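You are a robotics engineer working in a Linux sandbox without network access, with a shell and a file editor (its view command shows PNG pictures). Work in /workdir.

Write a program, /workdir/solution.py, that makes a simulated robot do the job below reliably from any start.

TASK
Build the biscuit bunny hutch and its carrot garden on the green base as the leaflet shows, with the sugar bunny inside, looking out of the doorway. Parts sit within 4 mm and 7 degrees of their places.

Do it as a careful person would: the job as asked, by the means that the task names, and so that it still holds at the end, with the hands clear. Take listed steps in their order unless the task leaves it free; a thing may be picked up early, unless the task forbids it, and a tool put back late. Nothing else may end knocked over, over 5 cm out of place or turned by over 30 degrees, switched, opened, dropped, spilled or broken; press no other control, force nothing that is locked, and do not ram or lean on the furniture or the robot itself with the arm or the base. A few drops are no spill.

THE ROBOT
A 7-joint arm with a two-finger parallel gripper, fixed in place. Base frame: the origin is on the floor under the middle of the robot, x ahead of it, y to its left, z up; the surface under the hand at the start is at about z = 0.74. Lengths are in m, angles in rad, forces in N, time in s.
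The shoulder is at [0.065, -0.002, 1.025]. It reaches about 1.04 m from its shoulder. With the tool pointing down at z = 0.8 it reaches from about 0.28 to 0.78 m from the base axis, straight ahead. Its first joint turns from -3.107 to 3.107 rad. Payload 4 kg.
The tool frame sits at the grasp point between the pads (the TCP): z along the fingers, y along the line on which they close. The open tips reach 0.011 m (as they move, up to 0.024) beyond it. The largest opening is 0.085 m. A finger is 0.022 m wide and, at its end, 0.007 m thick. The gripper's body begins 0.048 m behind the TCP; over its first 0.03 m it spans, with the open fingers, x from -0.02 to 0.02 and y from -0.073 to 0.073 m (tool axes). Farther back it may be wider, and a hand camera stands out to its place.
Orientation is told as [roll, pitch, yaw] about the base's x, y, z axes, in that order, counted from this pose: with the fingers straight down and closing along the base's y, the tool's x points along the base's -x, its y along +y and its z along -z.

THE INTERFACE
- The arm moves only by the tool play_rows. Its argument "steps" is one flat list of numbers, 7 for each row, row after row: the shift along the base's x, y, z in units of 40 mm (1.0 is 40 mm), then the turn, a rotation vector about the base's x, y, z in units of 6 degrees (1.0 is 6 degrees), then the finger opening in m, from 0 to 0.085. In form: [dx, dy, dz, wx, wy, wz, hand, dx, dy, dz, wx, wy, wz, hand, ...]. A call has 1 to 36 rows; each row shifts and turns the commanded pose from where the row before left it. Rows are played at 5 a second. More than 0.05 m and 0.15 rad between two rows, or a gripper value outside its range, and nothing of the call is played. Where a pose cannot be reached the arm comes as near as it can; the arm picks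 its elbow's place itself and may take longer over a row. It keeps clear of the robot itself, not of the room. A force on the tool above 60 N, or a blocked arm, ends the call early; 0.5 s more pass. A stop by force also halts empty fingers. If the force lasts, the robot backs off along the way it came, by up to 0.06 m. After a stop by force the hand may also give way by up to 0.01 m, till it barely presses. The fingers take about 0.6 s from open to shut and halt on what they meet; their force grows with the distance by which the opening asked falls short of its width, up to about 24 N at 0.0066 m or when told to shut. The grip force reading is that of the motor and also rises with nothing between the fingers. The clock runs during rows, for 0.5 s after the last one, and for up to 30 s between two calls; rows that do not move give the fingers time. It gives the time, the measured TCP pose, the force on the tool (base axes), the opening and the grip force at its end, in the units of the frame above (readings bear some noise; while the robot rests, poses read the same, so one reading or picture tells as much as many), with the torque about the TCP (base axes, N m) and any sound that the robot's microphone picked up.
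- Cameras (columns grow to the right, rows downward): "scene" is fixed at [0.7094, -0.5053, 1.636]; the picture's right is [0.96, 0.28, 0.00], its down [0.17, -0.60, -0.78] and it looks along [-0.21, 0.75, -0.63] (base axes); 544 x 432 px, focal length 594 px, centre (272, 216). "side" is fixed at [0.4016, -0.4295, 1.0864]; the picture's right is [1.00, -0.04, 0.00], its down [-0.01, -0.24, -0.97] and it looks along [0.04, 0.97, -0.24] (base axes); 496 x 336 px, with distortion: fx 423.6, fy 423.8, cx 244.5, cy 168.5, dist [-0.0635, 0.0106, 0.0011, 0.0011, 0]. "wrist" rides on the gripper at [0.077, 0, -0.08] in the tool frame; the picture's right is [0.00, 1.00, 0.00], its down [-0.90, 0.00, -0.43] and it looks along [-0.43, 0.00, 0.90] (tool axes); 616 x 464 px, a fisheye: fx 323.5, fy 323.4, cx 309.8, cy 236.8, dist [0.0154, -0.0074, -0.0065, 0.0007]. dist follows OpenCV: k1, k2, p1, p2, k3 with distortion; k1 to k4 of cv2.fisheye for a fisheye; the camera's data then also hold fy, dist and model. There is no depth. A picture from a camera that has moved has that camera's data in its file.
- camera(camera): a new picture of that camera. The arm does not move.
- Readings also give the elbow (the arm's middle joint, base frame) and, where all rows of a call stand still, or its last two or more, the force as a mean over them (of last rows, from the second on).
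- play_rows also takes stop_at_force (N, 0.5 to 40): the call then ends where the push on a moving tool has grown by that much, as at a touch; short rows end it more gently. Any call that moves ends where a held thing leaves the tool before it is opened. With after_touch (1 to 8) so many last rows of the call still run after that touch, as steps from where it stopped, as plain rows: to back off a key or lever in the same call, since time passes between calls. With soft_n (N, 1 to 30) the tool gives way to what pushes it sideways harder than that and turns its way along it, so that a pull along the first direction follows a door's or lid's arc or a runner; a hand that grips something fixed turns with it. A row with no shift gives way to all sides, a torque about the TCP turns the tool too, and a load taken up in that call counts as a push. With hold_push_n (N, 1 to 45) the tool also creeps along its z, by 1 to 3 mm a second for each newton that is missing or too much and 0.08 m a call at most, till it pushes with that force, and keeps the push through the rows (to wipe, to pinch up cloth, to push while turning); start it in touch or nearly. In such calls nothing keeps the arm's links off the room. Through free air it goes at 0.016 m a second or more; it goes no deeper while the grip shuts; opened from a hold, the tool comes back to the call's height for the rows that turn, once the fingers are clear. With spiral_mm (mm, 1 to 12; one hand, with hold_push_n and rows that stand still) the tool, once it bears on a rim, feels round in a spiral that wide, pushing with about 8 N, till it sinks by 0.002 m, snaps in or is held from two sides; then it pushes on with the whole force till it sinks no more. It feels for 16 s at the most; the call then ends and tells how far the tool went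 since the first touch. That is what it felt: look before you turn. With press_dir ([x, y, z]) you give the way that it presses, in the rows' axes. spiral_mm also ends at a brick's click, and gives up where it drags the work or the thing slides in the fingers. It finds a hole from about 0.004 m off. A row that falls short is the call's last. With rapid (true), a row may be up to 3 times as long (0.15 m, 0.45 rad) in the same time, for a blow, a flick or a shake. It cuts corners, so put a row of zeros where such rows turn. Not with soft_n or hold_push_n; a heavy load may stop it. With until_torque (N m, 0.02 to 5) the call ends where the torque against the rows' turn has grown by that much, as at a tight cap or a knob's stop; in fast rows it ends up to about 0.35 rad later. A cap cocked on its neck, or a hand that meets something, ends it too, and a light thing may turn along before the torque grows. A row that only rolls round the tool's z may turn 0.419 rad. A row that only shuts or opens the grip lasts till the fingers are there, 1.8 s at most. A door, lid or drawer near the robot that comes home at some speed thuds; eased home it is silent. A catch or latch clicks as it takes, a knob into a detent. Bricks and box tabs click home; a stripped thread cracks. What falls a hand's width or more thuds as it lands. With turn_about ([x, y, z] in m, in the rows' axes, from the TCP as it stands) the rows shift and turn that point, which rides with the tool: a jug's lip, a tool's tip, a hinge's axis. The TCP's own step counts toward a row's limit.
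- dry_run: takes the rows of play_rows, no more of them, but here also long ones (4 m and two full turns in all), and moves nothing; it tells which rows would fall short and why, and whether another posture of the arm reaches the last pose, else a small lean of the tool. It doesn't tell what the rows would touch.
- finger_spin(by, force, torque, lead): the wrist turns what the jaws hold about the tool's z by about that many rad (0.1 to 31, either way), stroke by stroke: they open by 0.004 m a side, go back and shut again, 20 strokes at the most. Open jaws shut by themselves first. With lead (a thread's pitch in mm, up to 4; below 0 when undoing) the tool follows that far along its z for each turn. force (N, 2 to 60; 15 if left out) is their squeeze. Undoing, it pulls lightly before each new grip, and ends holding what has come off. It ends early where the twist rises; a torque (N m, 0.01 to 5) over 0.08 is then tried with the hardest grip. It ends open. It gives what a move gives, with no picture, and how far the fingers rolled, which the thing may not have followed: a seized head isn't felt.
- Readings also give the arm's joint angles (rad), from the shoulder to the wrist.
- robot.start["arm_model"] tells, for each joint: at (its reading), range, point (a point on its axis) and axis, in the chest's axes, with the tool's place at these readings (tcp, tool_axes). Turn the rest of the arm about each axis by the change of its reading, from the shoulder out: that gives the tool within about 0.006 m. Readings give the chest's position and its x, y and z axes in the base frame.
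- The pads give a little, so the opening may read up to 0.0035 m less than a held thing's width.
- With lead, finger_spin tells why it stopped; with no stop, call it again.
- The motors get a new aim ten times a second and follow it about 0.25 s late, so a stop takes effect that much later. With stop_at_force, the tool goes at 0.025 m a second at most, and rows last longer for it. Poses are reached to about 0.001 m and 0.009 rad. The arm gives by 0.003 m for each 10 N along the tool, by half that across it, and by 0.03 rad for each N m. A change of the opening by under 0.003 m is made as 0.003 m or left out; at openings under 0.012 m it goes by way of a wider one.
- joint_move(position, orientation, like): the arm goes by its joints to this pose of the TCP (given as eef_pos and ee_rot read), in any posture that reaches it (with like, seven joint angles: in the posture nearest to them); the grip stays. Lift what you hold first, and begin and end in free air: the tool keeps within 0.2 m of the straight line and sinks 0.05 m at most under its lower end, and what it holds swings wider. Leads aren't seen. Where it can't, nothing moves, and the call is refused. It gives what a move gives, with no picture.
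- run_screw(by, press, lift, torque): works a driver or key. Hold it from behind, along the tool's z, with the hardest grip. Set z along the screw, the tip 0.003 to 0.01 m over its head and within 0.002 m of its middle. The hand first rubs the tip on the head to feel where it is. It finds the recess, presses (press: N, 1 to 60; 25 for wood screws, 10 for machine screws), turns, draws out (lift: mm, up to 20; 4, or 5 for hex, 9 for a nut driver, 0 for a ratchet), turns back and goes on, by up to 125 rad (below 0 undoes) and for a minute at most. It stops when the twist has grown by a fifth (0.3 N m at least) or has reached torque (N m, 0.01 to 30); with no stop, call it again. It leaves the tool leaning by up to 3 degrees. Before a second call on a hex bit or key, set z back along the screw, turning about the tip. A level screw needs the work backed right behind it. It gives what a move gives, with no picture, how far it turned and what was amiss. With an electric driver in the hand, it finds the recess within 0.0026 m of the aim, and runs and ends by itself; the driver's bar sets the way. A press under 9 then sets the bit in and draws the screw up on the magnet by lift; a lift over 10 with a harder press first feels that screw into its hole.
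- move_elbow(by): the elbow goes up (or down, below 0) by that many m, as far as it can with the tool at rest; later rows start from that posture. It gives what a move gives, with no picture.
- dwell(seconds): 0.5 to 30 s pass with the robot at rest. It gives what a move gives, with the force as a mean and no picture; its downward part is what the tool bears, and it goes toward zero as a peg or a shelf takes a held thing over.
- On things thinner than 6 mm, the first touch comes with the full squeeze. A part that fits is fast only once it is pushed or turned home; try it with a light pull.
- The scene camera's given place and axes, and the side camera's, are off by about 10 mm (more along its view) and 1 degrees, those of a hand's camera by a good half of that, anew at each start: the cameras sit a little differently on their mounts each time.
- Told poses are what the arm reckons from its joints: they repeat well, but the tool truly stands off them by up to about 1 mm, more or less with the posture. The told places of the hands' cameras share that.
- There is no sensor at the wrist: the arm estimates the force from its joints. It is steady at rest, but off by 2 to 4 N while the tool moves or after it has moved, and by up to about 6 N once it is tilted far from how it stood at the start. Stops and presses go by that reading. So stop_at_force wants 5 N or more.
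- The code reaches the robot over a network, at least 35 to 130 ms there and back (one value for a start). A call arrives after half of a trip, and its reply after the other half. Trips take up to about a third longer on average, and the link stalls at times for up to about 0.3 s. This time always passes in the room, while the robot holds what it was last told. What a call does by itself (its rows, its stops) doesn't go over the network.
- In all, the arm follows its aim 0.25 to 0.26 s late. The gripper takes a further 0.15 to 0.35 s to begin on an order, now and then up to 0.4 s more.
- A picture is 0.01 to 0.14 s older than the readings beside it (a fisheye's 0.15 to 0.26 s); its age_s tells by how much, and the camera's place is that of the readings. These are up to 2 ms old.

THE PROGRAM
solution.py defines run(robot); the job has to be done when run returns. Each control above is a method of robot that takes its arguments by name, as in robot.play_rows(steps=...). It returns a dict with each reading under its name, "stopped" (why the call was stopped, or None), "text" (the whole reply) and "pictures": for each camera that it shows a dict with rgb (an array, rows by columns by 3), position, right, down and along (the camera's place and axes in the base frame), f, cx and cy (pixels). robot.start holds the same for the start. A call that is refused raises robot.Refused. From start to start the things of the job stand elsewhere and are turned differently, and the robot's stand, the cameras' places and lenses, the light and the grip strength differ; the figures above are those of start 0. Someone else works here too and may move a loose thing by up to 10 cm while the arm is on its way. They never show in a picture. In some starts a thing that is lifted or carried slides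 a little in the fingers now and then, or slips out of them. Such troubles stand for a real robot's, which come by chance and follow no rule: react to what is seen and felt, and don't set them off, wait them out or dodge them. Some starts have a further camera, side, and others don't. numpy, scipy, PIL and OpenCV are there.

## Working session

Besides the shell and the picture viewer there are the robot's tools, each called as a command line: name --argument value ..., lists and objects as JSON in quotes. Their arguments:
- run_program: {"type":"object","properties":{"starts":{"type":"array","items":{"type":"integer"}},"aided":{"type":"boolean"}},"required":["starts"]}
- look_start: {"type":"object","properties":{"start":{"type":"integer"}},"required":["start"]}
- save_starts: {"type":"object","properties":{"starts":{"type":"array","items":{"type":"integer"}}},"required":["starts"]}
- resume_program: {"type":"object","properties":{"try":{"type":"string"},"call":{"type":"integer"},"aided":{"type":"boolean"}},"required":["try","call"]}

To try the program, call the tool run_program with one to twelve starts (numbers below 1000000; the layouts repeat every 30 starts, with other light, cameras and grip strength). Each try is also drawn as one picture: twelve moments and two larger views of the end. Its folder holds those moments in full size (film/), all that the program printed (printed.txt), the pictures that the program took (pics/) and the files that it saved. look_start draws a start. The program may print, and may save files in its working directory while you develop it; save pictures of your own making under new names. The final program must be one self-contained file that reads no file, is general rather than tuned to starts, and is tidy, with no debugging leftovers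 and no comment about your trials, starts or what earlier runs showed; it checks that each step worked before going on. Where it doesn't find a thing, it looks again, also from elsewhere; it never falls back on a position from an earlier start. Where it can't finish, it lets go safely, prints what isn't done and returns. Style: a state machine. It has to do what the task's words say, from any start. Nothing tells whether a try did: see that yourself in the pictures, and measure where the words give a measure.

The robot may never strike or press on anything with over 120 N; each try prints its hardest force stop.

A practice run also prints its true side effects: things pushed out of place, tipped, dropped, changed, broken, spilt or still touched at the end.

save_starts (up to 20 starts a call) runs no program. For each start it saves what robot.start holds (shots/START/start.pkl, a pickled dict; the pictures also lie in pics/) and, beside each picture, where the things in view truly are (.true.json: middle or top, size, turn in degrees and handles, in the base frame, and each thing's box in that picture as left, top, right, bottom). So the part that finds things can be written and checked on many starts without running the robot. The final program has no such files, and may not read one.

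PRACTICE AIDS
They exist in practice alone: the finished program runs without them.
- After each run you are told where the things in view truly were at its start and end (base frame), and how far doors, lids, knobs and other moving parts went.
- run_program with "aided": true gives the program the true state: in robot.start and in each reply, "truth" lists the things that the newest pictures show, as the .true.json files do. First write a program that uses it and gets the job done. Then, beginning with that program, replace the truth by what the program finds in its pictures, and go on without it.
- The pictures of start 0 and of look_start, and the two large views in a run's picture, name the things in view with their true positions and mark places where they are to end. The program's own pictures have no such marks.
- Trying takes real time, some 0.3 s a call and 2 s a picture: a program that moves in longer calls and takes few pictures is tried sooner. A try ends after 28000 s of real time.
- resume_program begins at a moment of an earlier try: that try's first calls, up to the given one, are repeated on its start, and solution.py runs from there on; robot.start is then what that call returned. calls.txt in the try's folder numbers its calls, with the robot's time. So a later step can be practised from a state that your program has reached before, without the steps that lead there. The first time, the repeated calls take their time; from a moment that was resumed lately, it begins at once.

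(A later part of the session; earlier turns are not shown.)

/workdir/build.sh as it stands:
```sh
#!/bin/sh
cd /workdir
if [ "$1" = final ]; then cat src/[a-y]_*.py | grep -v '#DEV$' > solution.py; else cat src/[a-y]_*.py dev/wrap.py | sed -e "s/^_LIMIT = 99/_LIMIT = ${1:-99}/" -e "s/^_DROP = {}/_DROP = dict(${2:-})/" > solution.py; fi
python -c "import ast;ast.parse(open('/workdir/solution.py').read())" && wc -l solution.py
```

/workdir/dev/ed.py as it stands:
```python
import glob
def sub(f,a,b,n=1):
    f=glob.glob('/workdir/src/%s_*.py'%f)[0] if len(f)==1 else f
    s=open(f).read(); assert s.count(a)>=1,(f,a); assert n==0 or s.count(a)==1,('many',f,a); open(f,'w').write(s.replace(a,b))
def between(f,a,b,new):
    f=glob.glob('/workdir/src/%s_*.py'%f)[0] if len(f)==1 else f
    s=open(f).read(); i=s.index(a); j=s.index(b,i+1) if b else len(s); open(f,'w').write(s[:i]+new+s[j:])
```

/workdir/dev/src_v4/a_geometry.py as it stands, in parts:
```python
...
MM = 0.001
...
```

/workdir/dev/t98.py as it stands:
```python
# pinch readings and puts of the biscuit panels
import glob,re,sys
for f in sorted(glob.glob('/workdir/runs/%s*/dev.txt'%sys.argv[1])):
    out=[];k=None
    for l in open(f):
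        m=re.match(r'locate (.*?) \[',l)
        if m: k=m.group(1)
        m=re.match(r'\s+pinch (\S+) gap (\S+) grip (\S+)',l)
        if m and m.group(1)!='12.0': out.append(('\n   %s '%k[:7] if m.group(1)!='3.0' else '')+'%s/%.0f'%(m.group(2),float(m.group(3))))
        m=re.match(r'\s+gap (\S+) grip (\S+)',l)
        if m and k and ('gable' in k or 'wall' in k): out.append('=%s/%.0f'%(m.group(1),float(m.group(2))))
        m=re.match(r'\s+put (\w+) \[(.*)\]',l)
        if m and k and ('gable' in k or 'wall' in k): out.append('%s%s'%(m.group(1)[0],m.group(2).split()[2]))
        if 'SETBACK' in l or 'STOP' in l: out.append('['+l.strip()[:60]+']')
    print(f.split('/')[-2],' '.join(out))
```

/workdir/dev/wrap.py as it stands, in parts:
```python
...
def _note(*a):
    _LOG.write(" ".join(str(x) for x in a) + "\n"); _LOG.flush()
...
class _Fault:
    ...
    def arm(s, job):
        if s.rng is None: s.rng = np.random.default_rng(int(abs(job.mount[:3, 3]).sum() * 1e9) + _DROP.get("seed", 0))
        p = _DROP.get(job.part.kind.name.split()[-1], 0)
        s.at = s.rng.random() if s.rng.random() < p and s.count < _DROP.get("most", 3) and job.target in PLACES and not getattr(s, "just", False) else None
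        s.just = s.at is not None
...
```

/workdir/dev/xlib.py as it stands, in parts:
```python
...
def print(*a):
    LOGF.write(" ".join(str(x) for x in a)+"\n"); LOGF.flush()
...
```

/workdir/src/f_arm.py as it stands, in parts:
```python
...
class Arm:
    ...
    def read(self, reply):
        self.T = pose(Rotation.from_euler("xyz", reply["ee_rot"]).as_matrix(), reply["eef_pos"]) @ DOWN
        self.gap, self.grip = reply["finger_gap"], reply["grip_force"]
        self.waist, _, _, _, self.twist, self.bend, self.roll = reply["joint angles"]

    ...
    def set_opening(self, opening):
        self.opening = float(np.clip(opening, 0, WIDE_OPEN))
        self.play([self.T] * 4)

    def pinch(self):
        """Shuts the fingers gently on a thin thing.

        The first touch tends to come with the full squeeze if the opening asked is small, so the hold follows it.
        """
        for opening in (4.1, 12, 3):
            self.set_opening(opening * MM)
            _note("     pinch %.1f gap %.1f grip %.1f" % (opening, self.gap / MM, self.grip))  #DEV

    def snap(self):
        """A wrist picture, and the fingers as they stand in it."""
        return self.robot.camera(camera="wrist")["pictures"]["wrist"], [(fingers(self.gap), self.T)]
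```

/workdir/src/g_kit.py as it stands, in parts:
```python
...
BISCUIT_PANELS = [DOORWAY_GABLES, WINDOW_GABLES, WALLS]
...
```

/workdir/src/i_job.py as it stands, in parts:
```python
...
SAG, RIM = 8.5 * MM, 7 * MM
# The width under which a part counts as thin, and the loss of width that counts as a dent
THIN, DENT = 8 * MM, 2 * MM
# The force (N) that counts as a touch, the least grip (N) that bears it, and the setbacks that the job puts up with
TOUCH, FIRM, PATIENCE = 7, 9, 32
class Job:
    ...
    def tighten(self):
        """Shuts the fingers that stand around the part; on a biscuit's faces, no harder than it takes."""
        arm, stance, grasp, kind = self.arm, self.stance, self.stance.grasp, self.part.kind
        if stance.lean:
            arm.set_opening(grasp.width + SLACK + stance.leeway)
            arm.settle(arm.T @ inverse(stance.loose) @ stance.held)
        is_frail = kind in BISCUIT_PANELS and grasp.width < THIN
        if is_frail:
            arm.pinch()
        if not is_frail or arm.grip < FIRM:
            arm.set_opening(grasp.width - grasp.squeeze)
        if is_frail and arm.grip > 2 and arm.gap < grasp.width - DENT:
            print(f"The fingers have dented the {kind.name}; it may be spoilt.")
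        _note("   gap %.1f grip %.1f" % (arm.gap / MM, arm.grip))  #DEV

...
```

```bash
cd /workdir && python - <<'E'
exec(open('/workdir/dev/ed.py').read())
between('f','    def pinch(self):','    def snap(self):','''    def pinch(self, force):
        """Shuts the fingers on a thin, frail thing, anew and further if need be, till they hold it with a force.

        The first touch may come with the full squeeze, which is the harder the smaller the opening asked.
        """
        for opening in (4.1, 12, 3, 2.4):
            self.set_opening(opening * MM)
            _note("     pinch %.1f gap %.1f grip %.1f" % (opening, self.gap / MM, self.grip))  #DEV
            if self.grip > force:
                return

''')
between('i','        is_frail = kind in','        _note("   gap','''        if kind in BISCUIT_PANELS and grasp.width < THIN:
            arm.pinch(FIRM)
            if arm.grip > 2 and arm.gap < DENTED:
                print(f"The fingers have dented the {kind.name}; it may be spoilt.")
        else:
            arm.set_opening(grasp.width - grasp.squeeze)
''')
sub('i','''# The width under which a part counts as thin, and the loss of width that counts as a dent
THIN, DENT = 8 * MM, 2 * MM
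''','''# The width under which a part counts as thin, and that under which a biscuit has been badly dented
THIN, DENTED = 8 * MM, 4.5 * MM
''')
E
sed -i "s/if m and m.group(1)!='12.0': out.append(('\\\\n   %s '%k\[:7\] if m.group(1)!='3.0' else '')/if m and m.group(1)!='12.0': out.append(('\\\\n   %s '%k[:7] if m.group(1)=='4.1' else '')/" dev/t98.py; grep -n "12.0" dev/t98.py
diff -r dev/src_v4 src; ./build.sh 5
```

```text
9:        if m and m.group(1)!='12.0': out.append(('\n   %s '%k[:7] if m.group(1)=='4.1' else '')+'%s/%.0f'%(m.group(2),float(m.group(3))))
diff -r dev/src_v4/f_arm.py src/f_arm.py
199a200,210
>     def pinch(self, force):
>         """Shuts the fingers on a thin, frail thing, anew and further if need be, till they hold it with a force.
> 
>         The first touch may come with the full squeeze, which is the harder the smaller the opening asked.
>         """
>         for opening in (4.1, 12, 3, 2.4):
>             self.set_opening(opening * MM)
>             _note("     pinch %.1f gap %.1f grip %.1f" % (opening, self.gap / MM, self.grip))  #DEV
>             if self.grip > force:
>                 return
> 
diff -r dev/src_v4/g_kit.py src/g_kit.py
110c110,111
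< PANEL_KINDS = [DOORWAY_GABLES, WINDOW_GABLES, WALLS, FENCES]
---
> BISCUIT_PANELS = [DOORWAY_GABLES, WINDOW_GABLES, WALLS]
> PANEL_KINDS = [*BISCUIT_PANELS, FENCES]
diff -r dev/src_v4/i_job.py src/i_job.py
19,20c19,22
< # The force (N) that counts as a touch, and the number of setbacks that the job puts up with
< TOUCH, PATIENCE = 7, 32
---
> # The width under which a part counts as thin, and that under which a biscuit has been badly dented
> THIN, DENTED = 8 * MM, 4.5 * MM
> # The force (N) that counts as a touch, the least grip (N) that bears it, and the setbacks that the job puts up with
> TOUCH, FIRM, PATIENCE = 7, 9, 32
259,260c261,262
<         """Shuts the fingers that stand around the part."""
<         arm, stance = self.arm, self.stance
---
>         """Shuts the fingers that stand around the part; on a biscuit's faces, no harder than it takes."""
>         arm, stance, grasp, kind = self.arm, self.stance, self.stance.grasp, self.part.kind
262c264
<             arm.set_opening(stance.grasp.width + SLACK + stance.leeway)
---
>             arm.set_opening(grasp.width + SLACK + stance.leeway)
264c266,271
<         arm.set_opening(stance.grasp.width - stance.grasp.squeeze)
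---
>         if kind in BISCUIT_PANELS and grasp.width < THIN:
>             arm.pinch(FIRM)
>             if arm.grip > 2 and arm.gap < DENTED:
>                 print(f"The fingers have dented the {kind.name}; it may be spoilt.")
>         else:
>             arm.set_opening(grasp.width - grasp.squeeze)
2591 solution.py
```

run_program --starts '[356,121,254,233,248]' --aided true

```text
start 356: the program ran to its end; ended at 2345 s after 906 calls; force stops 0; side effects: none; picture: runs/056_start356/film.png
truly, at the start (base frame, m): garden base middle [0.478, 0.496, 0.748], turned -49.0 degrees; window gable middle [0.327, 0.683, 0.792], turned -74.0 degrees; doorway gable middle [0.279, 0.669, 0.792], turned -74.0 degrees; biscuit wall middle [0.23, 0.656, 0.774], turned -74.0 degrees; biscuit wall middle [0.182, 0.643, 0.774], turned -74.0 degrees; sugar fence middle [0.65, 0.36, 0.763], turned -46.0 degrees; sugar fence middle [0.622, 0.334, 0.763], turned -46.0 degrees; sugar fence middle [0.595, 0.307, 0.763], turned -46.0 degrees; marzipan carrot middle [0.607, 0.146, 0.763], turned -126.0 degrees; marzipan carrot middle [0.641, 0.189, 0.763], turned 44.0 degrees; marzipan carrot middle [0.41, 0.317, 0.768], turned -38.0 degrees; marzipan carrot middle [0.452, 0.245, 0.763], turned 164.0 degrees; biscuit roof middle [0.153, 0.529, 0.752], turned -130.0 degrees; biscuit roof middle [0.356, 0.385, 0.757], turned 47.0 degrees; wafer roll middle [0.264, 0.458, 0.751], turned 132.0 degrees; sugar bunny middle [0.712, 0.216, 0.765], turned 81.0 degrees
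truly, at the end (base frame, m): garden base middle [0.478, 0.496, 0.748], turned -49.0 degrees; window gable middle [0.468, 0.565, 0.792], turned -49.0 degrees; doorway gable middle [0.228, 0.637, 0.756], turned -75.0 degrees; biscuit wall middle [0.464, 0.512, 0.774], turned -139.0 degrees; biscuit wall middle [0.413, 0.571, 0.774], turned -139.0 degrees; sugar fence middle [0.65, 0.36, 0.763], turned -46.0 degrees; sugar fence middle [0.622, 0.334, 0.763], turned -46.0 degrees; sugar fence middle [0.595, 0.307, 0.763], turned -46.0 degrees; marzipan carrot middle [0.607, 0.146, 0.763], turned -126.0 degrees; marzipan carrot middle [0.641, 0.189, 0.763], turned 44.0 degrees; marzipan carrot middle [0.41, 0.317, 0.768], turned -38.0 degrees; marzipan carrot middle [0.452, 0.245, 0.763], turned 164.0 degrees; biscuit roof middle [0.153, 0.529, 0.752], turned -130.0 degrees; biscuit roof middle [0.356, 0.385, 0.757], turned 47.0 degrees; wafer roll middle [0.264, 0.458, 0.751], turned 132.0 degrees; sugar bunny middle [0.435, 0.538, 0.775], turned -49.0 degrees
The fingers have dented the doorway gable; it may be spoilt.
Giving up: there is no doorway gable to be had.
Not in place: the doorway gable, a roof, a roof, the wafer roll, a carrot, a carrot, a carrot, a carrot, a fence, a fence, a fence

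start 121: the program ran to its end; ended at 322 s after 177 calls; force stops 0; side effects: none; picture: runs/056_start121/film.png
truly, at the start (base frame, m): garden base middle [0.4, 0.583, 0.748], turned -45.0 degrees; window gable middle [0.227, 0.79, 0.792], turned -38.0 degrees; doorway gable middle [0.196, 0.751, 0.792], turned -38.0 degrees; biscuit wall middle [0.165, 0.712, 0.774], turned -38.0 degrees; biscuit wall middle [0.133, 0.672, 0.774], turned -38.0 degrees; sugar fence middle [0.603, 0.452, 0.763], turned -50.0 degrees; sugar fence middle [0.574, 0.427, 0.763], turned -50.0 degrees; sugar fence middle [0.545, 0.403, 0.763], turned -50.0 degrees; marzipan carrot middle [0.422, 0.269, 0.763], turned 128.0 degrees; marzipan carrot middle [0.384, 0.442, 0.768], turned 1.0 degrees; marzipan carrot middle [0.664, 0.353, 0.763], turned 166.0 degrees; marzipan carrot middle [0.611, 0.298, 0.763], turned 29.0 degrees; biscuit roof middle [0.188, 0.523, 0.757], turned -127.0 degrees; biscuit roof middle [0.283, 0.488, 0.757], turned -45.0 degrees; wafer roll middle [0.292, 0.369, 0.746], turned 59.0 degrees; sugar bunny middle [0.091, 0.625, 0.765], turned 118.0 degrees
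truly, at the end (base frame, m): garden base middle [0.4, 0.583, 0.748], turned -45.0 degrees; window gable middle [0.383, 0.651, 0.792], turned -45.0 degrees; doorway gable middle [0.331, 0.6, 0.792], turned 135.0 degrees; biscuit wall middle [0.385, 0.598, 0.774], turned 45.0 degrees; biscuit wall middle [0.329, 0.653, 0.774], turned -135.0 degrees; sugar fence middle [0.603, 0.452, 0.763], turned -50.0 degrees; sugar fence middle [0.574, 0.427, 0.763], turned -50.0 degrees; sugar fence middle [0.545, 0.403, 0.763], turned -50.0 degrees; marzipan carrot middle [0.422, 0.269, 0.763], turned 128.0 degrees; marzipan carrot middle [0.384, 0.442, 0.768], turned 1.0 degrees; marzipan carrot middle [0.664, 0.353, 0.763], turned 166.0 degrees; marzipan carrot middle [0.611, 0.298, 0.763], turned 29.0 degrees; biscuit roof middle [0.188, 0.523, 0.757], turned -127.0 degrees; biscuit roof middle [0.283, 0.488, 0.757], turned -45.0 degrees; wafer roll middle [0.292, 0.369, 0.746], turned 59.0 degrees; sugar bunny middle [0.354, 0.622, 0.775], turned -45.0 degrees

start 254: the program ran to its end; ended at 390 s after 225 calls; force stops 0; side effects: none; picture: runs/056_start254/film.png
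truly, at the start (base frame, m): garden base middle [0.435, 0.477, 0.748], turned -45.0 degrees; window gable middle [0.258, 0.636, 0.792], turned -44.0 degrees; doorway gable middle [0.223, 0.6, 0.792], turned -44.0 degrees; biscuit wall middle [0.188, 0.565, 0.774], turned -44.0 degrees; biscuit wall middle [0.154, 0.529, 0.774], turned -44.0 degrees; sugar fence middle [0.613, 0.362, 0.763], turned -42.0 degrees; sugar fence middle [0.587, 0.334, 0.763], turned -42.0 degrees; sugar fence middle [0.562, 0.306, 0.763], turned -42.0 degrees; marzipan carrot middle [0.361, 0.243, 0.763], turned -79.0 degrees; marzipan carrot middle [0.464, 0.152, 0.763], turned -127.0 degrees; marzipan carrot middle [0.703, 0.231, 0.763], turned 96.0 degrees; marzipan carrot middle [0.691, 0.278, 0.763], turned 179.0 degrees; biscuit roof middle [0.233, 0.435, 0.757], turned -26.0 degrees; biscuit roof middle [0.318, 0.382, 0.757], turned -45.0 degrees; wafer roll middle [0.407, 0.33, 0.751], turned 133.0 degrees; sugar bunny middle [0.417, 0.216, 0.765], turned -115.0 degrees
truly, at the end (base frame, m): garden base middle [0.435, 0.477, 0.748], turned -45.0 degrees; window gable middle [0.428, 0.555, 0.79], turned -45.0 degrees; doorway gable middle [0.366, 0.493, 0.792], turned -45.0 degrees; biscuit wall middle [0.42, 0.491, 0.774], turned -135.0 degrees; biscuit wall middle [0.365, 0.548, 0.774], turned -135.0 degrees; sugar fence middle [0.613, 0.362, 0.763], turned -42.0 degrees; sugar fence middle [0.587, 0.334, 0.763], turned -42.0 degrees; sugar fence middle [0.562, 0.306, 0.763], turned -42.0 degrees; marzipan carrot middle [0.361, 0.243, 0.763], turned -79.0 degrees; marzipan carrot middle [0.464, 0.152, 0.763], turned -127.0 degrees; marzipan carrot middle [0.703, 0.231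, 0.763], turned 96.0 degrees; marzipan carrot middle [0.691, 0.278, 0.763], turned 179.0 degrees; biscuit roof middle [0.233, 0.435, 0.757], turned -26.0 degrees; biscuit roof middle [0.318, 0.382, 0.757], turned -45.0 degrees; wafer roll middle [0.407, 0.33, 0.751], turned 133.0 degrees; sugar bunny middle [0.389, 0.515, 0.775], turned -43.0 degrees

start 233: the program ran to its end; ended at 313 s after 167 calls; force stops 0; side effects: none; picture: runs/056_start233/film.png
truly, at the start (base frame, m): garden base middle [0.455, 0.518, 0.748], turned -46.0 degrees; window gable middle [0.292, 0.706, 0.792], turned -54.0 degrees; doorway gable middle [0.252, 0.676, 0.792], turned -54.0 degrees; biscuit wall middle [0.212, 0.646, 0.774], turned -54.0 degrees; biscuit wall middle [0.172, 0.616, 0.774], turned -54.0 degrees; sugar fence middle [0.673, 0.378, 0.763], turned -47.0 degrees; sugar fence middle [0.645, 0.352, 0.763], turned -47.0 degrees; sugar fence middle [0.617, 0.326, 0.763], turned -47.0 degrees; marzipan carrot middle [0.543, 0.378, 0.763], turned -99.0 degrees; marzipan carrot middle [0.603, 0.445, 0.763], turned 19.0 degrees; marzipan carrot middle [0.592, 0.18, 0.763], turned 177.0 degrees; marzipan carrot middle [0.556, 0.214, 0.763], turned 60.0 degrees; biscuit roof middle [0.234, 0.482, 0.757], turned 129.0 degrees; biscuit roof middle [0.336, 0.417, 0.757], turned -50.0 degrees; wafer roll middle [0.379, 0.365, 0.751], turned -50.0 degrees; sugar bunny middle [0.396, 0.3, 0.77], turned -110.0 degrees
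truly, at the end (base frame, m): garden base middle [0.455, 0.518, 0.748], turned -46.0 degrees; window gable middle [0.44, 0.588, 0.792], turned -46.0 degrees; doorway gable middle [0.388, 0.536, 0.792], turned 133.0 degrees; biscuit wall middle [0.441, 0.534, 0.774], turned 44.0 degrees; biscuit wall middle [0.386, 0.59, 0.774], turned -136.0 degrees; sugar fence middle [0.673, 0.378, 0.763], turned -47.0 degrees; sugar fence middle [0.645, 0.352, 0.763], turned -47.0 degrees; sugar fence middle [0.617, 0.326, 0.763], turned -47.0 degrees; marzipan carrot middle [0.543, 0.378, 0.763], turned -99.0 degrees; marzipan carrot middle [0.603, 0.445, 0.763], turned 19.0 degrees; marzipan carrot middle [0.592, 0.18, 0.763], turned 177.0 degrees; marzipan carrot middle [0.556, 0.214, 0.763], turned 60.0 degrees; biscuit roof middle [0.234, 0.482, 0.757], turned 129.0 degrees; biscuit roof middle [0.336, 0.417, 0.757], turned -50.0 degrees; wafer roll middle [0.379, 0.365, 0.751], turned -50.0 degrees; sugar bunny middle [0.41, 0.558, 0.775], turned -45.0 degrees

start 248: the program ran to its end; ended at 318 s after 170 calls; force stops 0; side effects: none; picture: runs/056_start248/film.png
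truly, at the start (base frame, m): garden base middle [0.545, 0.23, 0.748], turned -90.0 degrees; window gable middle [0.569, 0.474, 0.792], turned -86.0 degrees; doorway gable middle [0.519, 0.471, 0.792], turned -86.0 degrees; biscuit wall middle [0.469, 0.468, 0.774], turned -86.0 degrees; biscuit wall middle [0.419, 0.465, 0.774], turned -86.0 degrees; sugar fence middle [0.585, 0.0, 0.763], turned -90.0 degrees; sugar fence middle [0.547, 0.0, 0.763], turned -90.0 degrees; sugar fence middle [0.509, 0.0, 0.763], turned -90.0 degrees; marzipan carrot middle [0.388, 0.16, 0.768], turned -117.0 degrees; marzipan carrot middle [0.499, -0.107, 0.763], turned 164.0 degrees; marzipan carrot middle [0.484, 0.081, 0.763], turned 171.0 degrees; marzipan carrot middle [0.355, 0.005, 0.763], turned -16.0 degrees; biscuit roof middle [0.395, 0.337, 0.757], turned -62.0 degrees; biscuit roof middle [0.382, 0.243, 0.757], turned -89.0 degrees; wafer roll middle [0.363, 0.461, 0.746], turned -177.0 degrees; sugar bunny middle [0.699, -0.072, 0.765], turned -76.0 degrees
truly, at the end (base frame, m): garden base middle [0.545, 0.23, 0.748], turned -90.0 degrees; window gable middle [0.582, 0.289, 0.792], turned -90.0 degrees; doorway gable middle [0.508, 0.289, 0.792], turned -90.0 degrees; biscuit wall middle [0.545, 0.251, 0.774], turned -179.0 degrees; biscuit wall middle [0.545, 0.329, 0.774], turned -180.0 degrees; sugar fence middle [0.585, 0.0, 0.763], turned -90.0 degrees; sugar fence middle [0.547, 0.0, 0.763], turned -90.0 degrees; sugar fence middle [0.509, 0.0, 0.763], turned -90.0 degrees; marzipan carrot middle [0.388, 0.16, 0.768], turned -117.0 degrees; marzipan carrot middle [0.499, -0.107, 0.763], turned 164.0 degrees; marzipan carrot middle [0.484, 0.081, 0.763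], turned 171.0 degrees; marzipan carrot middle [0.355, 0.005, 0.763], turned -16.0 degrees; biscuit roof middle [0.395, 0.337, 0.757], turned -62.0 degrees; biscuit roof middle [0.382, 0.243, 0.757], turned -89.0 degrees; wafer roll middle [0.363, 0.461, 0.746], turned -177.0 degrees; sugar bunny middle [0.54, 0.289, 0.775], turned -91.0 degrees
```

```bash
cd /workdir && echo "056 (aided, partial; pinch stops at first hold > 9 N): 356 doorway gable ended lying on rack, gave up; 254 window gable ended 13 mm off its slot; 121, 233, 248 ok" >> dev/notes_grip.txt; python dev/t98.py 056 | cut -c1-330; echo; awk '/locate doorway/{f=1} f' runs/056_start356/dev.txt | head -70 | cut -c1-140
```

```text
056_start121 
   window  6.7/8 6.5/16 =6.5/16 F1.4 
   biscuit 5.3/39 =5.3/39 F1.3 
   biscuit 6.7/12 =6.7/12 F-0.9 
   doorway 6.5/12 =6.5/12 F1.
056_start233 
   window  6.7/12 =6.7/12 F0.6 
   biscuit 5.3/37 =5.3/37 F1. 
   biscuit 6.7/14 =6.7/14 F-0.5 
   doorway 6.7/8 6.5/16 =6.5/16 F1.3
056_start248 
   window  6.7/6 6.7/6 6.5/18 =6.5/18 F0.6 
   biscuit 6.7/4 6.7/18 =6.7/18 F0.4 
   biscuit 6.7/5 6.7/18 =6.7/18 F-0.7 
   doorway 6.7/4 6.5/18 =6.5/18 F1.4
056_start254 
   window  4.9/37 =4.9/37 F0.2 
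   biscuit 6.8/13 =6.8/13 T10.9 T9.7 T8.5 T7.8 T14.2 [SETBACK the part does not go in] T13.9 T6.1 [SETBACK a side wall is off its place] 
   biscuit 5.2/38 =5.2/38 F0.6 
   biscuit 5.6/39 =5.6/39 F-0.2 
   doorway 4.9/40 =4.9/40 F1.3
056_start356 
   window  4.8/36 =4.8/36 F1.1 
   biscuit 6.7/9 6.7/14 =6.7/14 F1.4 
   biscuit 6.7/12 =6.7/12 F1.2 
   doorway 4.0/35 =4.0/35 [STOP 157 stopped in row 4: the held thing left the tool; the] [SETBACK stopped in row 4: the held thing left the tool; the ] [SETBACK the doorway gable cannot be taken] [SETBACK there is no doorway gable to be had] [SETBACK the doorway gable cannot be taken] [SETBACK there is no doorway gable to be had

locate doorway gable [141] t264 cpu47
   fit  gable 0.41 0.41 [-0.4  0.1 -0.9  0.   0.   0. ] err [ 0. -1. -1.] y0 t0/0 
approach  [144] t270 cpu47
   plan 0.0+0.0 to the doorway gable slant 0/0 lean 0.0/0.0 open 20 roll 0.6/1.3
   fit  gable 0.46 0.60 [ 0.  -0.2  0.2  0.   0.   0. ] err [ 0. -1. -1.] y0 t0/0 
pick  [147] t277 cpu47
     pinch 4.1 gap 4.0 grip 34.6
   gap 4.0 grip 34.6
carry_over  [156] t289 cpu47
     STOP 157 stopped in row 4: the held thing left the tool; the commanded pose is now the measured one
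   SETBACK stopped in row 4: the held thing left the tool; the commanded pose is now the measured one
recover  [157] t290 cpu47
survey  [159] t294 cpu47
   base 0.70 18931 [-0.2  0.   0.4  0.   0.   0.1]
   stock fix 11114 able:2 able: wall: ence:1,1,1 roof:1,1 roll:1 rrot:1,1,1,1 unny: door [0.25, 1.0]
   fit  gable 0.41 0.39 [ 1.1  2.5  3.   2.3 -1.5 -0.3] err [ 0.  0. -1.] y-0 t1/0 
   off the window gable [1.2 1.5 0.6 1.1]
   fit t wall 0.48 0.54 [-0.9  0.4  1.1  0.4  0.8 -0.6] err [ 1. -1.  0.] y-0 t0/0 
   off a side wall [0.1 0.5 1.5 0.4]
   fit t wall 0.55 0.51 [-0.8 -0.4  0.6 -0.3 -2.2 -0.4] err [ 0.  0. -1.] y0 t0/0 
   off a side wall [-0.5  0.6  0.6  0.4]
   fit  bunny 0.33 0.29 [-0.3 -0.5  0.3  0.3 -0.4  2.1] err [1. 1. 0.] y2 t0/0 face 1.3
   off the bunny [-0.7  0.9  0.6  2.2]
choose  [193] t357 cpu71
locate doorway gable [193] t357 cpu71
   fit  gable 0.36 0.38 [ 0.3 -0.4  0.1 -0.1 -0.3  0. ] err [ 0.  0. -2.] y-0 t89/90 
approach  [200] t399 cpu71
   SETBACK the doorway gable cannot be taken
choose  [200] t399 cpu71
   SETBACK there is no doorway gable to be had
survey  [200] t399 cpu71
   base 0.68 20395 [ 0.1  0.   0.   0.   0.  -0.1]
   stock fix 11114 able:2 able: wall: ence:1,1,1 roof:1,1 roll:1 rrot:1,1,0,1 unny: door [0.71, 1.0]
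   fit  gable 0.40 0.37 [-0.1 -0.9  0.2 -0.6  0.1  0. ] err [ 0.  0. -1.] y-0 t1/0 
   off the window gable [1.2 1.1 0.8 0.7]
   fit t wall 0.49 0.51 [ 0.5  0.1 -0.5  0.1 -0.4  0. ] err [ 1. -1.  0.] y-0 t0/0 
   off a side wall [0.2 0.2 1.  0.4]
   fit t wall 0.55 0.53 [ 0.5 -0.2 -0.4 -0.2 -0.3  0. ] err [ 0.  0. -1.] y-0 t0/0 
   off a side wall [-0.6  0.3  0.2  0.1]
   fit  bunny 0.30 0.25 [ 0.3  0.  -0.3  0.3 -0.2  0.8] err [1. 1. 0.] y3 t0/0 face 0.4
   off the bunny [-0.5  0.8  0.3  3. ]
choose  [240] t483 cpu98
locate doorway gable [240] t483 cpu98
   fit  gable 0.34 0.32 [ 0.6  0.6  0.2  0.1 -0.3 -0.2] err [ 0.  0. -1.] y-0 t89/90 
approach  [247] t528 cpu98
   SETBACK the doorway gable cannot be taken
choose  [247] t528 cpu99
   SETBACK there is no doorway gable to be had
survey  [247] t528 cpu99
   base 0.65 20166 [ 0.  -0.2 -0.2  0.   0.   0. ]
   stock fix 11114 able:2 able: wall: ence:1,1,1 roof:2,1 roll:1 rrot:1,1,0,1 unny: door [0.5, 1.0]
   fit  gable 0.36 0.25 [-1.4  0.3 -0.5  0.   0.4  0. ] err [ 0.  0. -1.] y-0 t0/0 
   off the window gable [0.2 1.5 0.3 0.4]
   fit t wall 0.45 0.42 [-0.3 -0.4 -0.6 -0.2  0.4 -0.3] err [ 0. -1. -1.] y-0 t0/0 
   off a side wall [-0.1  0.3  0.4  0.5]
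   fit t wall 0.55 0.57 [ 0.2 -0.9 -0.4 -0.7 -0.1  0.1] err [-1.  0. -2.] y0 t1/0 
   off a side wall [-1.2  0.2 -0.2  0.8]
   fit  bunny 0.35 0.28 [-0.1 -0.1 -0.1 -0.2 -1.1  1.5] err [0. 1. 0.] y4 t1/0 face 0.8
   off the bunny [-1.1  0.8  0.2  4.7]
choose  [287] t612 cpu126
locate doorway gable [287] t612 cpu126
   fit  gable 0.33 0.34 [ 0.4  0.9 -0.2  0.6 -0.5 -0.2] err [ 1.  1. -1.] y-0 t90/90 
approach  [294] t658 cpu126
   SETBACK the doorway gable cannot be taken
choose  [294] t658 cpu127
   SETBACK there is no doorway gable to be had
survey  [294] t658 cpu127
   base 0.68 19733 [0.  0.1 0.2 0.  0.  0. ]
   stock fix 11114 able:2 able: wall: ence:1,1,1 roof:1,1 roll:1 rrot:1,1,1,1 unny: door [0.67, 1.0]
   fit  gable 0.39 0.33 [ 0.3  0.2 -1.  -0.6 -1.2 -0.5] err [ 0.  2. -2.] y-1 t1/0 
```

```bash
cd /workdir && awk '/locate window/{f=1} f' runs/056_start254/dev.txt | head -75 | cut -c1-140
```

```text
locate window gable [60] t118 cpu18
   fit  gable 0.48 0.48 [-0.6  0.3 -0.2  0.   0.   0. ] err [0. 1. 0.] y-1 t0/0 
approach  [62] t121 cpu18
   plan 0.0+0.0 to the window gable slant 0/0 lean 0.0/0.0 open 20 roll 1.1/1.4
   fit  gable 0.50 0.51 [ 0.1  0.3 -0.2  0.   0.   0.2] err [0. 1. 0.] y-0 t0/0 
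pick  [65] t129 cpu18
     pinch 4.1 gap 4.9 grip 37.1
   gap 4.9 grip 37.1
carry_over  [73] t140 cpu18
     held err [0. 0. 0.] y-0 t0/0
   base 0.71 1367 [0.2 0.4 0.1 0.  0.  0. ]
put  [75] t143 cpu19
   put False [0.1 0.1 0.2]
release  [79] t149 cpu19
   fit  gable 0.39 0.39 [ 0.5  0.2 -0.9  0.5 -0.3  0.1] err [ 0.  0. -1.] y0 t1/0 
check  [83] t154 cpu19
   fit  gable 0.47 0.47 [-0.3 -0.1 -0.8  0.   0.2 -0.4] err [-1.  0. -2.] y-0 t1/0 
   off the window gable [ 0.2 -0.2 -1.7  0.6]
choose  [84] t154 cpu19
locate biscuit wall [84] t154 cpu19
   fit t wall 0.54 0.54 [-0.6  0.2  0.3  0.   0.  -0.6] err [-1.  0.  1.] y-1 t0/0 
approach  [87] t162 cpu19
   plan 0.0+0.0 to a side wall slant 0/0 lean 0.0/0.0 open 20 roll 1.0/-0.3
   fit t wall 0.61 0.63 [0.  0.2 0.  0.  0.  0.3] err [-1.  1.  1.] y-0 t0/0 
pick  [90] t169 cpu19
     pinch 4.1 gap 6.8 grip 12.9
   gap 6.8 grip 12.9
carry_over  [99] t181 cpu19
     held err [1. 1. 0.] y0 t0/0
   base 0.45 1788 [-0.3 -1.3  0.   0.   0.   0.3]
put  [101] t186 cpu20
     stop stopped in row 9: the force on the tool changed by as much a
   put True [ 0.1 -0.2 10.9]
put  [106] t193 cpu20
     stop stopped in row 9: the force on the tool changed by as much a
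   put True [ 1.7 -0.3  9.7]
put  [111] t200 cpu20
     stop stopped in row 9: the force on the tool changed by as much a
   put True [-1.9 -0.1  8.5]
put  [116] t207 cpu20
     stop stopped in row 9: the force on the tool changed by as much a
   put True [0.  0.8 7.8]
put  [121] t214 cpu20
     stop stopped in row 6: the force on the tool changed by as much a
   put True [ 0.7 -2.  14.2]
   SETBACK the part does not go in
carry_over  [125] t219 cpu20
     held err [ 2.  2. -1.] y1 t0/7
   base 0.45 1927 [ 0.1  1.   0.1  0.   0.  -0.5]
put  [127] t222 cpu20
     stop stopped in row 8: the force on the tool changed by as much a
   put True [-0.3  4.6 13.9]
put  [132] t228 cpu20
     stop stopped in row 11: the force on the tool changed by as much 
   put True [-0.6  0.1  6.1]
release  [136] t234 cpu20
   fit t wall 0.55 0.55 [-0.2  0.   0.  -0.8 -1.1  0.8] err [ 1.  1. -6.] y1 t1/13 
check  [140] t240 cpu20
inspect  [140] t240 cpu20
   base 0.53 4877 [ 0.5 -0.2 -0.1  0.   0.   0.1]
   examine 0.15 0.45 [  7.4  -0.8   7.4   0.  -13.9   0. ] err [0. 0. 0.] y0 t14/13
   off a side wall [-0.8 -0.3  6.5 13.9]
   SETBACK a side wall is off its place
choose  [147] t258 cpu21
locate biscuit wall [147] t258 cpu22
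   fit t wall 0.42 0.44 [-0.6  0.   0.2  0.1  0.5  0.4] err [0. 0. 1.] y0 t13/13 
   off a side wall [-0.8  0.1  6.7 13.3]
approach  [154] t279 cpu22
   plan 0.0+0.1 to a side wall slant 3/10 lean 0.0/0.0 open 20 roll -0.3/-0.4
   fit t wall 0.44 0.50 [0.  0.  0.  0.  0.1 0. ] err [0. 0. 1.] y0 t13/13 
pick  [157] t285 cpu23
     pinch 4.1 gap 5.2 grip 38.3
   gap 5.2 grip 38.3
carry_over  [166] t297 cpu23
     held err [-1.  0.  0.] y0 t0/0
```

View /workdir/runs/056_start254/film.png

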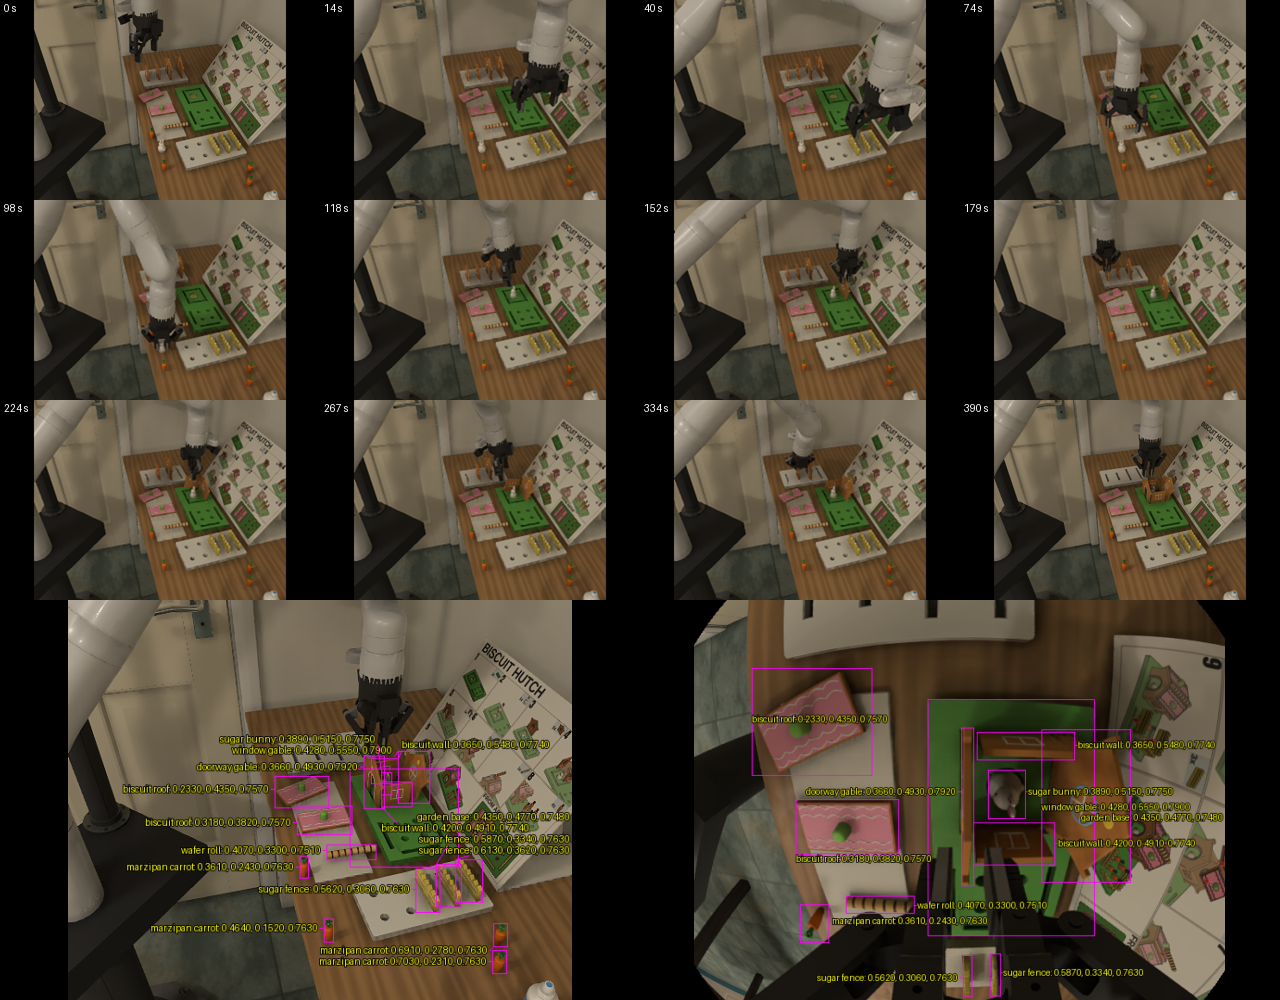

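```bash
cd /workdir && mkdir -p dev/src_pinch && cp src/*.py dev/src_pinch/ && cp dev/src_v4/*.py src/ && ./build.sh final && md5sum solution.py && cat >> dev/notes_grip.txt <<'E'
pinch version abandoned (kept in dev/src_pinch); src is v4 again. Next: probe asked 3.5 instead of 2.5 on the gable of 356 (break? drop?)
E
cat > dev/probe_gable.py <<'E'
ASK = 3.5
def run(robot):
    def rows(o, d=(0, 0, 0), n=4):
        r = robot.play_rows(steps=[*(v / 40 / n for v in d), 0, 0, 0, o / 1000] * n)
        return r
    show = lambda r: "%.1f/%.0f%s" % (r["finger_gap"] * 1000, r["grip_force"], " " + r["stopped"][:45] if r["stopped"] else "")
    out = []
    for k in range(8):
        r = rows(ASK); out.append(show(r))
        if r["grip_force"] > 25: break
        rows(19.5); rows(6.2); rows(19.5)
    print("closings", out)
    out = []
    for d in [(0, 0, 30), (0, 0, 40)] + [(-40, -40, 0), (40, 40, 0)] * 4 + [(0, 0, -40), (0, 0, -29)]:
        out.append(show(rows(ASK, d, 6)))
    print("carry", out)
    rows(12); rows(19.5); rows(19.5, (0, 0, 60))
E
cp dev/probe_gable.py solution.py
```

```text
2461 solution.py
8fdaf536edc2074804d683cf742faf6b  solution.py
```

resume_program --try "040_start356" --call 165

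```text
start 356: the program ran to its end; ended at 397 s after 47 calls; force stops 0; side effects: none; picture: runs/057_start356/film.png
truly, at the start (base frame, m): garden base middle [0.478, 0.496, 0.748], turned -49.0 degrees; window gable middle [0.327, 0.683, 0.792], turned -74.0 degrees; doorway gable middle [0.279, 0.669, 0.792], turned -74.0 degrees; biscuit wall middle [0.23, 0.656, 0.774], turned -74.0 degrees; biscuit wall middle [0.182, 0.643, 0.774], turned -74.0 degrees; sugar fence middle [0.65, 0.36, 0.763], turned -46.0 degrees; sugar fence middle [0.622, 0.334, 0.763], turned -46.0 degrees; sugar fence middle [0.595, 0.307, 0.763], turned -46.0 degrees; marzipan carrot middle [0.607, 0.146, 0.763], turned -126.0 degrees; marzipan carrot middle [0.641, 0.189, 0.763], turned 44.0 degrees; marzipan carrot middle [0.41, 0.317, 0.768], turned -38.0 degrees; marzipan carrot middle [0.452, 0.245, 0.763], turned 164.0 degrees; biscuit roof middle [0.153, 0.529, 0.752], turned -130.0 degrees; biscuit roof middle [0.356, 0.385, 0.757], turned 47.0 degrees; wafer roll middle [0.264, 0.458, 0.751], turned 132.0 degrees; sugar bunny middle [0.712, 0.216, 0.765], turned 81.0 degrees
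truly, at the end (base frame, m): garden base middle [0.478, 0.496, 0.748], turned -49.0 degrees; window gable middle [0.466, 0.564, 0.792], turned -49.0 degrees; doorway gable middle [0.279, 0.67, 0.792], turned -74.0 degrees; biscuit wall middle [0.464, 0.512, 0.774], turned -139.0 degrees; biscuit wall middle [0.413, 0.571, 0.774], turned -139.0 degrees; sugar fence middle [0.65, 0.36, 0.763], turned -46.0 degrees; sugar fence middle [0.622, 0.334, 0.763], turned -46.0 degrees; sugar fence middle [0.595, 0.307, 0.763], turned -46.0 degrees; marzipan carrot middle [0.607, 0.146, 0.763], turned -126.0 degrees; marzipan carrot middle [0.641, 0.189, 0.763], turned 44.0 degrees; marzipan carrot middle [0.41, 0.317, 0.768], turned -38.0 degrees; marzipan carrot middle [0.452, 0.245, 0.763], turned 164.0 degrees; biscuit roof middle [0.153, 0.529, 0.752], turned -130.0 degrees; biscuit roof middle [0.356, 0.385, 0.757], turned 47.0 degrees; wafer roll middle [0.264, 0.458, 0.751], turned 132.0 degrees; sugar bunny middle [0.435, 0.538, 0.775], turned -49.0 degrees
closings ['6.5/13', '6.5/12', '6.5/11', '6.5/11', '6.5/11', '6.5/12', '6.5/11', '6.5/12']
carry ['6.5/12', '6.5/12', '6.5/12', '6.5/12', '6.5/11', '6.5/11', '6.5/12', '6.5/12', '6.5/12', '6.5/12', '6.5/11', '6.5/11']
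```

```bash
cd /workdir && sed -i 's/rows(19.5); rows(6.2); rows(19.5)/rows(19.5); rows(6.0 - 0.5 * (k % 4))/' dev/probe_gable.py && cp dev/probe_gable.py solution.py
```

```text
(no output)
```

resume_program --try "040_start356" --call 165

```text
start 356: the program ran to its end; ended at 347 s after 19 calls; force stops 0; side effects: none; picture: runs/058_start356/film.png
truly, at the start (base frame, m): garden base middle [0.478, 0.496, 0.748], turned -49.0 degrees; window gable middle [0.327, 0.683, 0.792], turned -74.0 degrees; doorway gable middle [0.279, 0.669, 0.792], turned -74.0 degrees; biscuit wall middle [0.23, 0.656, 0.774], turned -74.0 degrees; biscuit wall middle [0.182, 0.643, 0.774], turned -74.0 degrees; sugar fence middle [0.65, 0.36, 0.763], turned -46.0 degrees; sugar fence middle [0.622, 0.334, 0.763], turned -46.0 degrees; sugar fence middle [0.595, 0.307, 0.763], turned -46.0 degrees; marzipan carrot middle [0.607, 0.146, 0.763], turned -126.0 degrees; marzipan carrot middle [0.641, 0.189, 0.763], turned 44.0 degrees; marzipan carrot middle [0.41, 0.317, 0.768], turned -38.0 degrees; marzipan carrot middle [0.452, 0.245, 0.763], turned 164.0 degrees; biscuit roof middle [0.153, 0.529, 0.752], turned -130.0 degrees; biscuit roof middle [0.356, 0.385, 0.757], turned 47.0 degrees; wafer roll middle [0.264, 0.458, 0.751], turned 132.0 degrees; sugar bunny middle [0.712, 0.216, 0.765], turned 81.0 degrees
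truly, at the end (base frame, m): garden base middle [0.478, 0.496, 0.748], turned -49.0 degrees; window gable middle [0.466, 0.564, 0.792], turned -49.0 degrees; doorway gable middle [0.302, 0.675, 0.756], turned -74.0 degrees; biscuit wall middle [0.464, 0.512, 0.774], turned -139.0 degrees; biscuit wall middle [0.413, 0.571, 0.774], turned -139.0 degrees; sugar fence middle [0.65, 0.36, 0.763], turned -46.0 degrees; sugar fence middle [0.622, 0.334, 0.763], turned -46.0 degrees; sugar fence middle [0.595, 0.307, 0.763], turned -46.0 degrees; marzipan carrot middle [0.607, 0.146, 0.763], turned -126.0 degrees; marzipan carrot middle [0.641, 0.189, 0.763], turned 44.0 degrees; marzipan carrot middle [0.41, 0.317, 0.768], turned -38.0 degrees; marzipan carrot middle [0.452, 0.245, 0.763], turned 164.0 degrees; biscuit roof middle [0.153, 0.529, 0.752], turned -130.0 degrees; biscuit roof middle [0.356, 0.385, 0.757], turned 47.0 degrees; wafer roll middle [0.264, 0.458, 0.751], turned 132.0 degrees; sugar bunny middle [0.435, 0.538, 0.775], turned -49.0 degrees
closings ['6.5/13', '4.0/34']
carry ['4.0/33', '4.0/33', '4.0/33', '4.0/33', '4.0/33', '4.0/33', '4.0/32', '4.0/33', '4.0/33', '4.3/0 stopped in row 6: the held thing left the too', '4.0/0', '4.0/0']
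```

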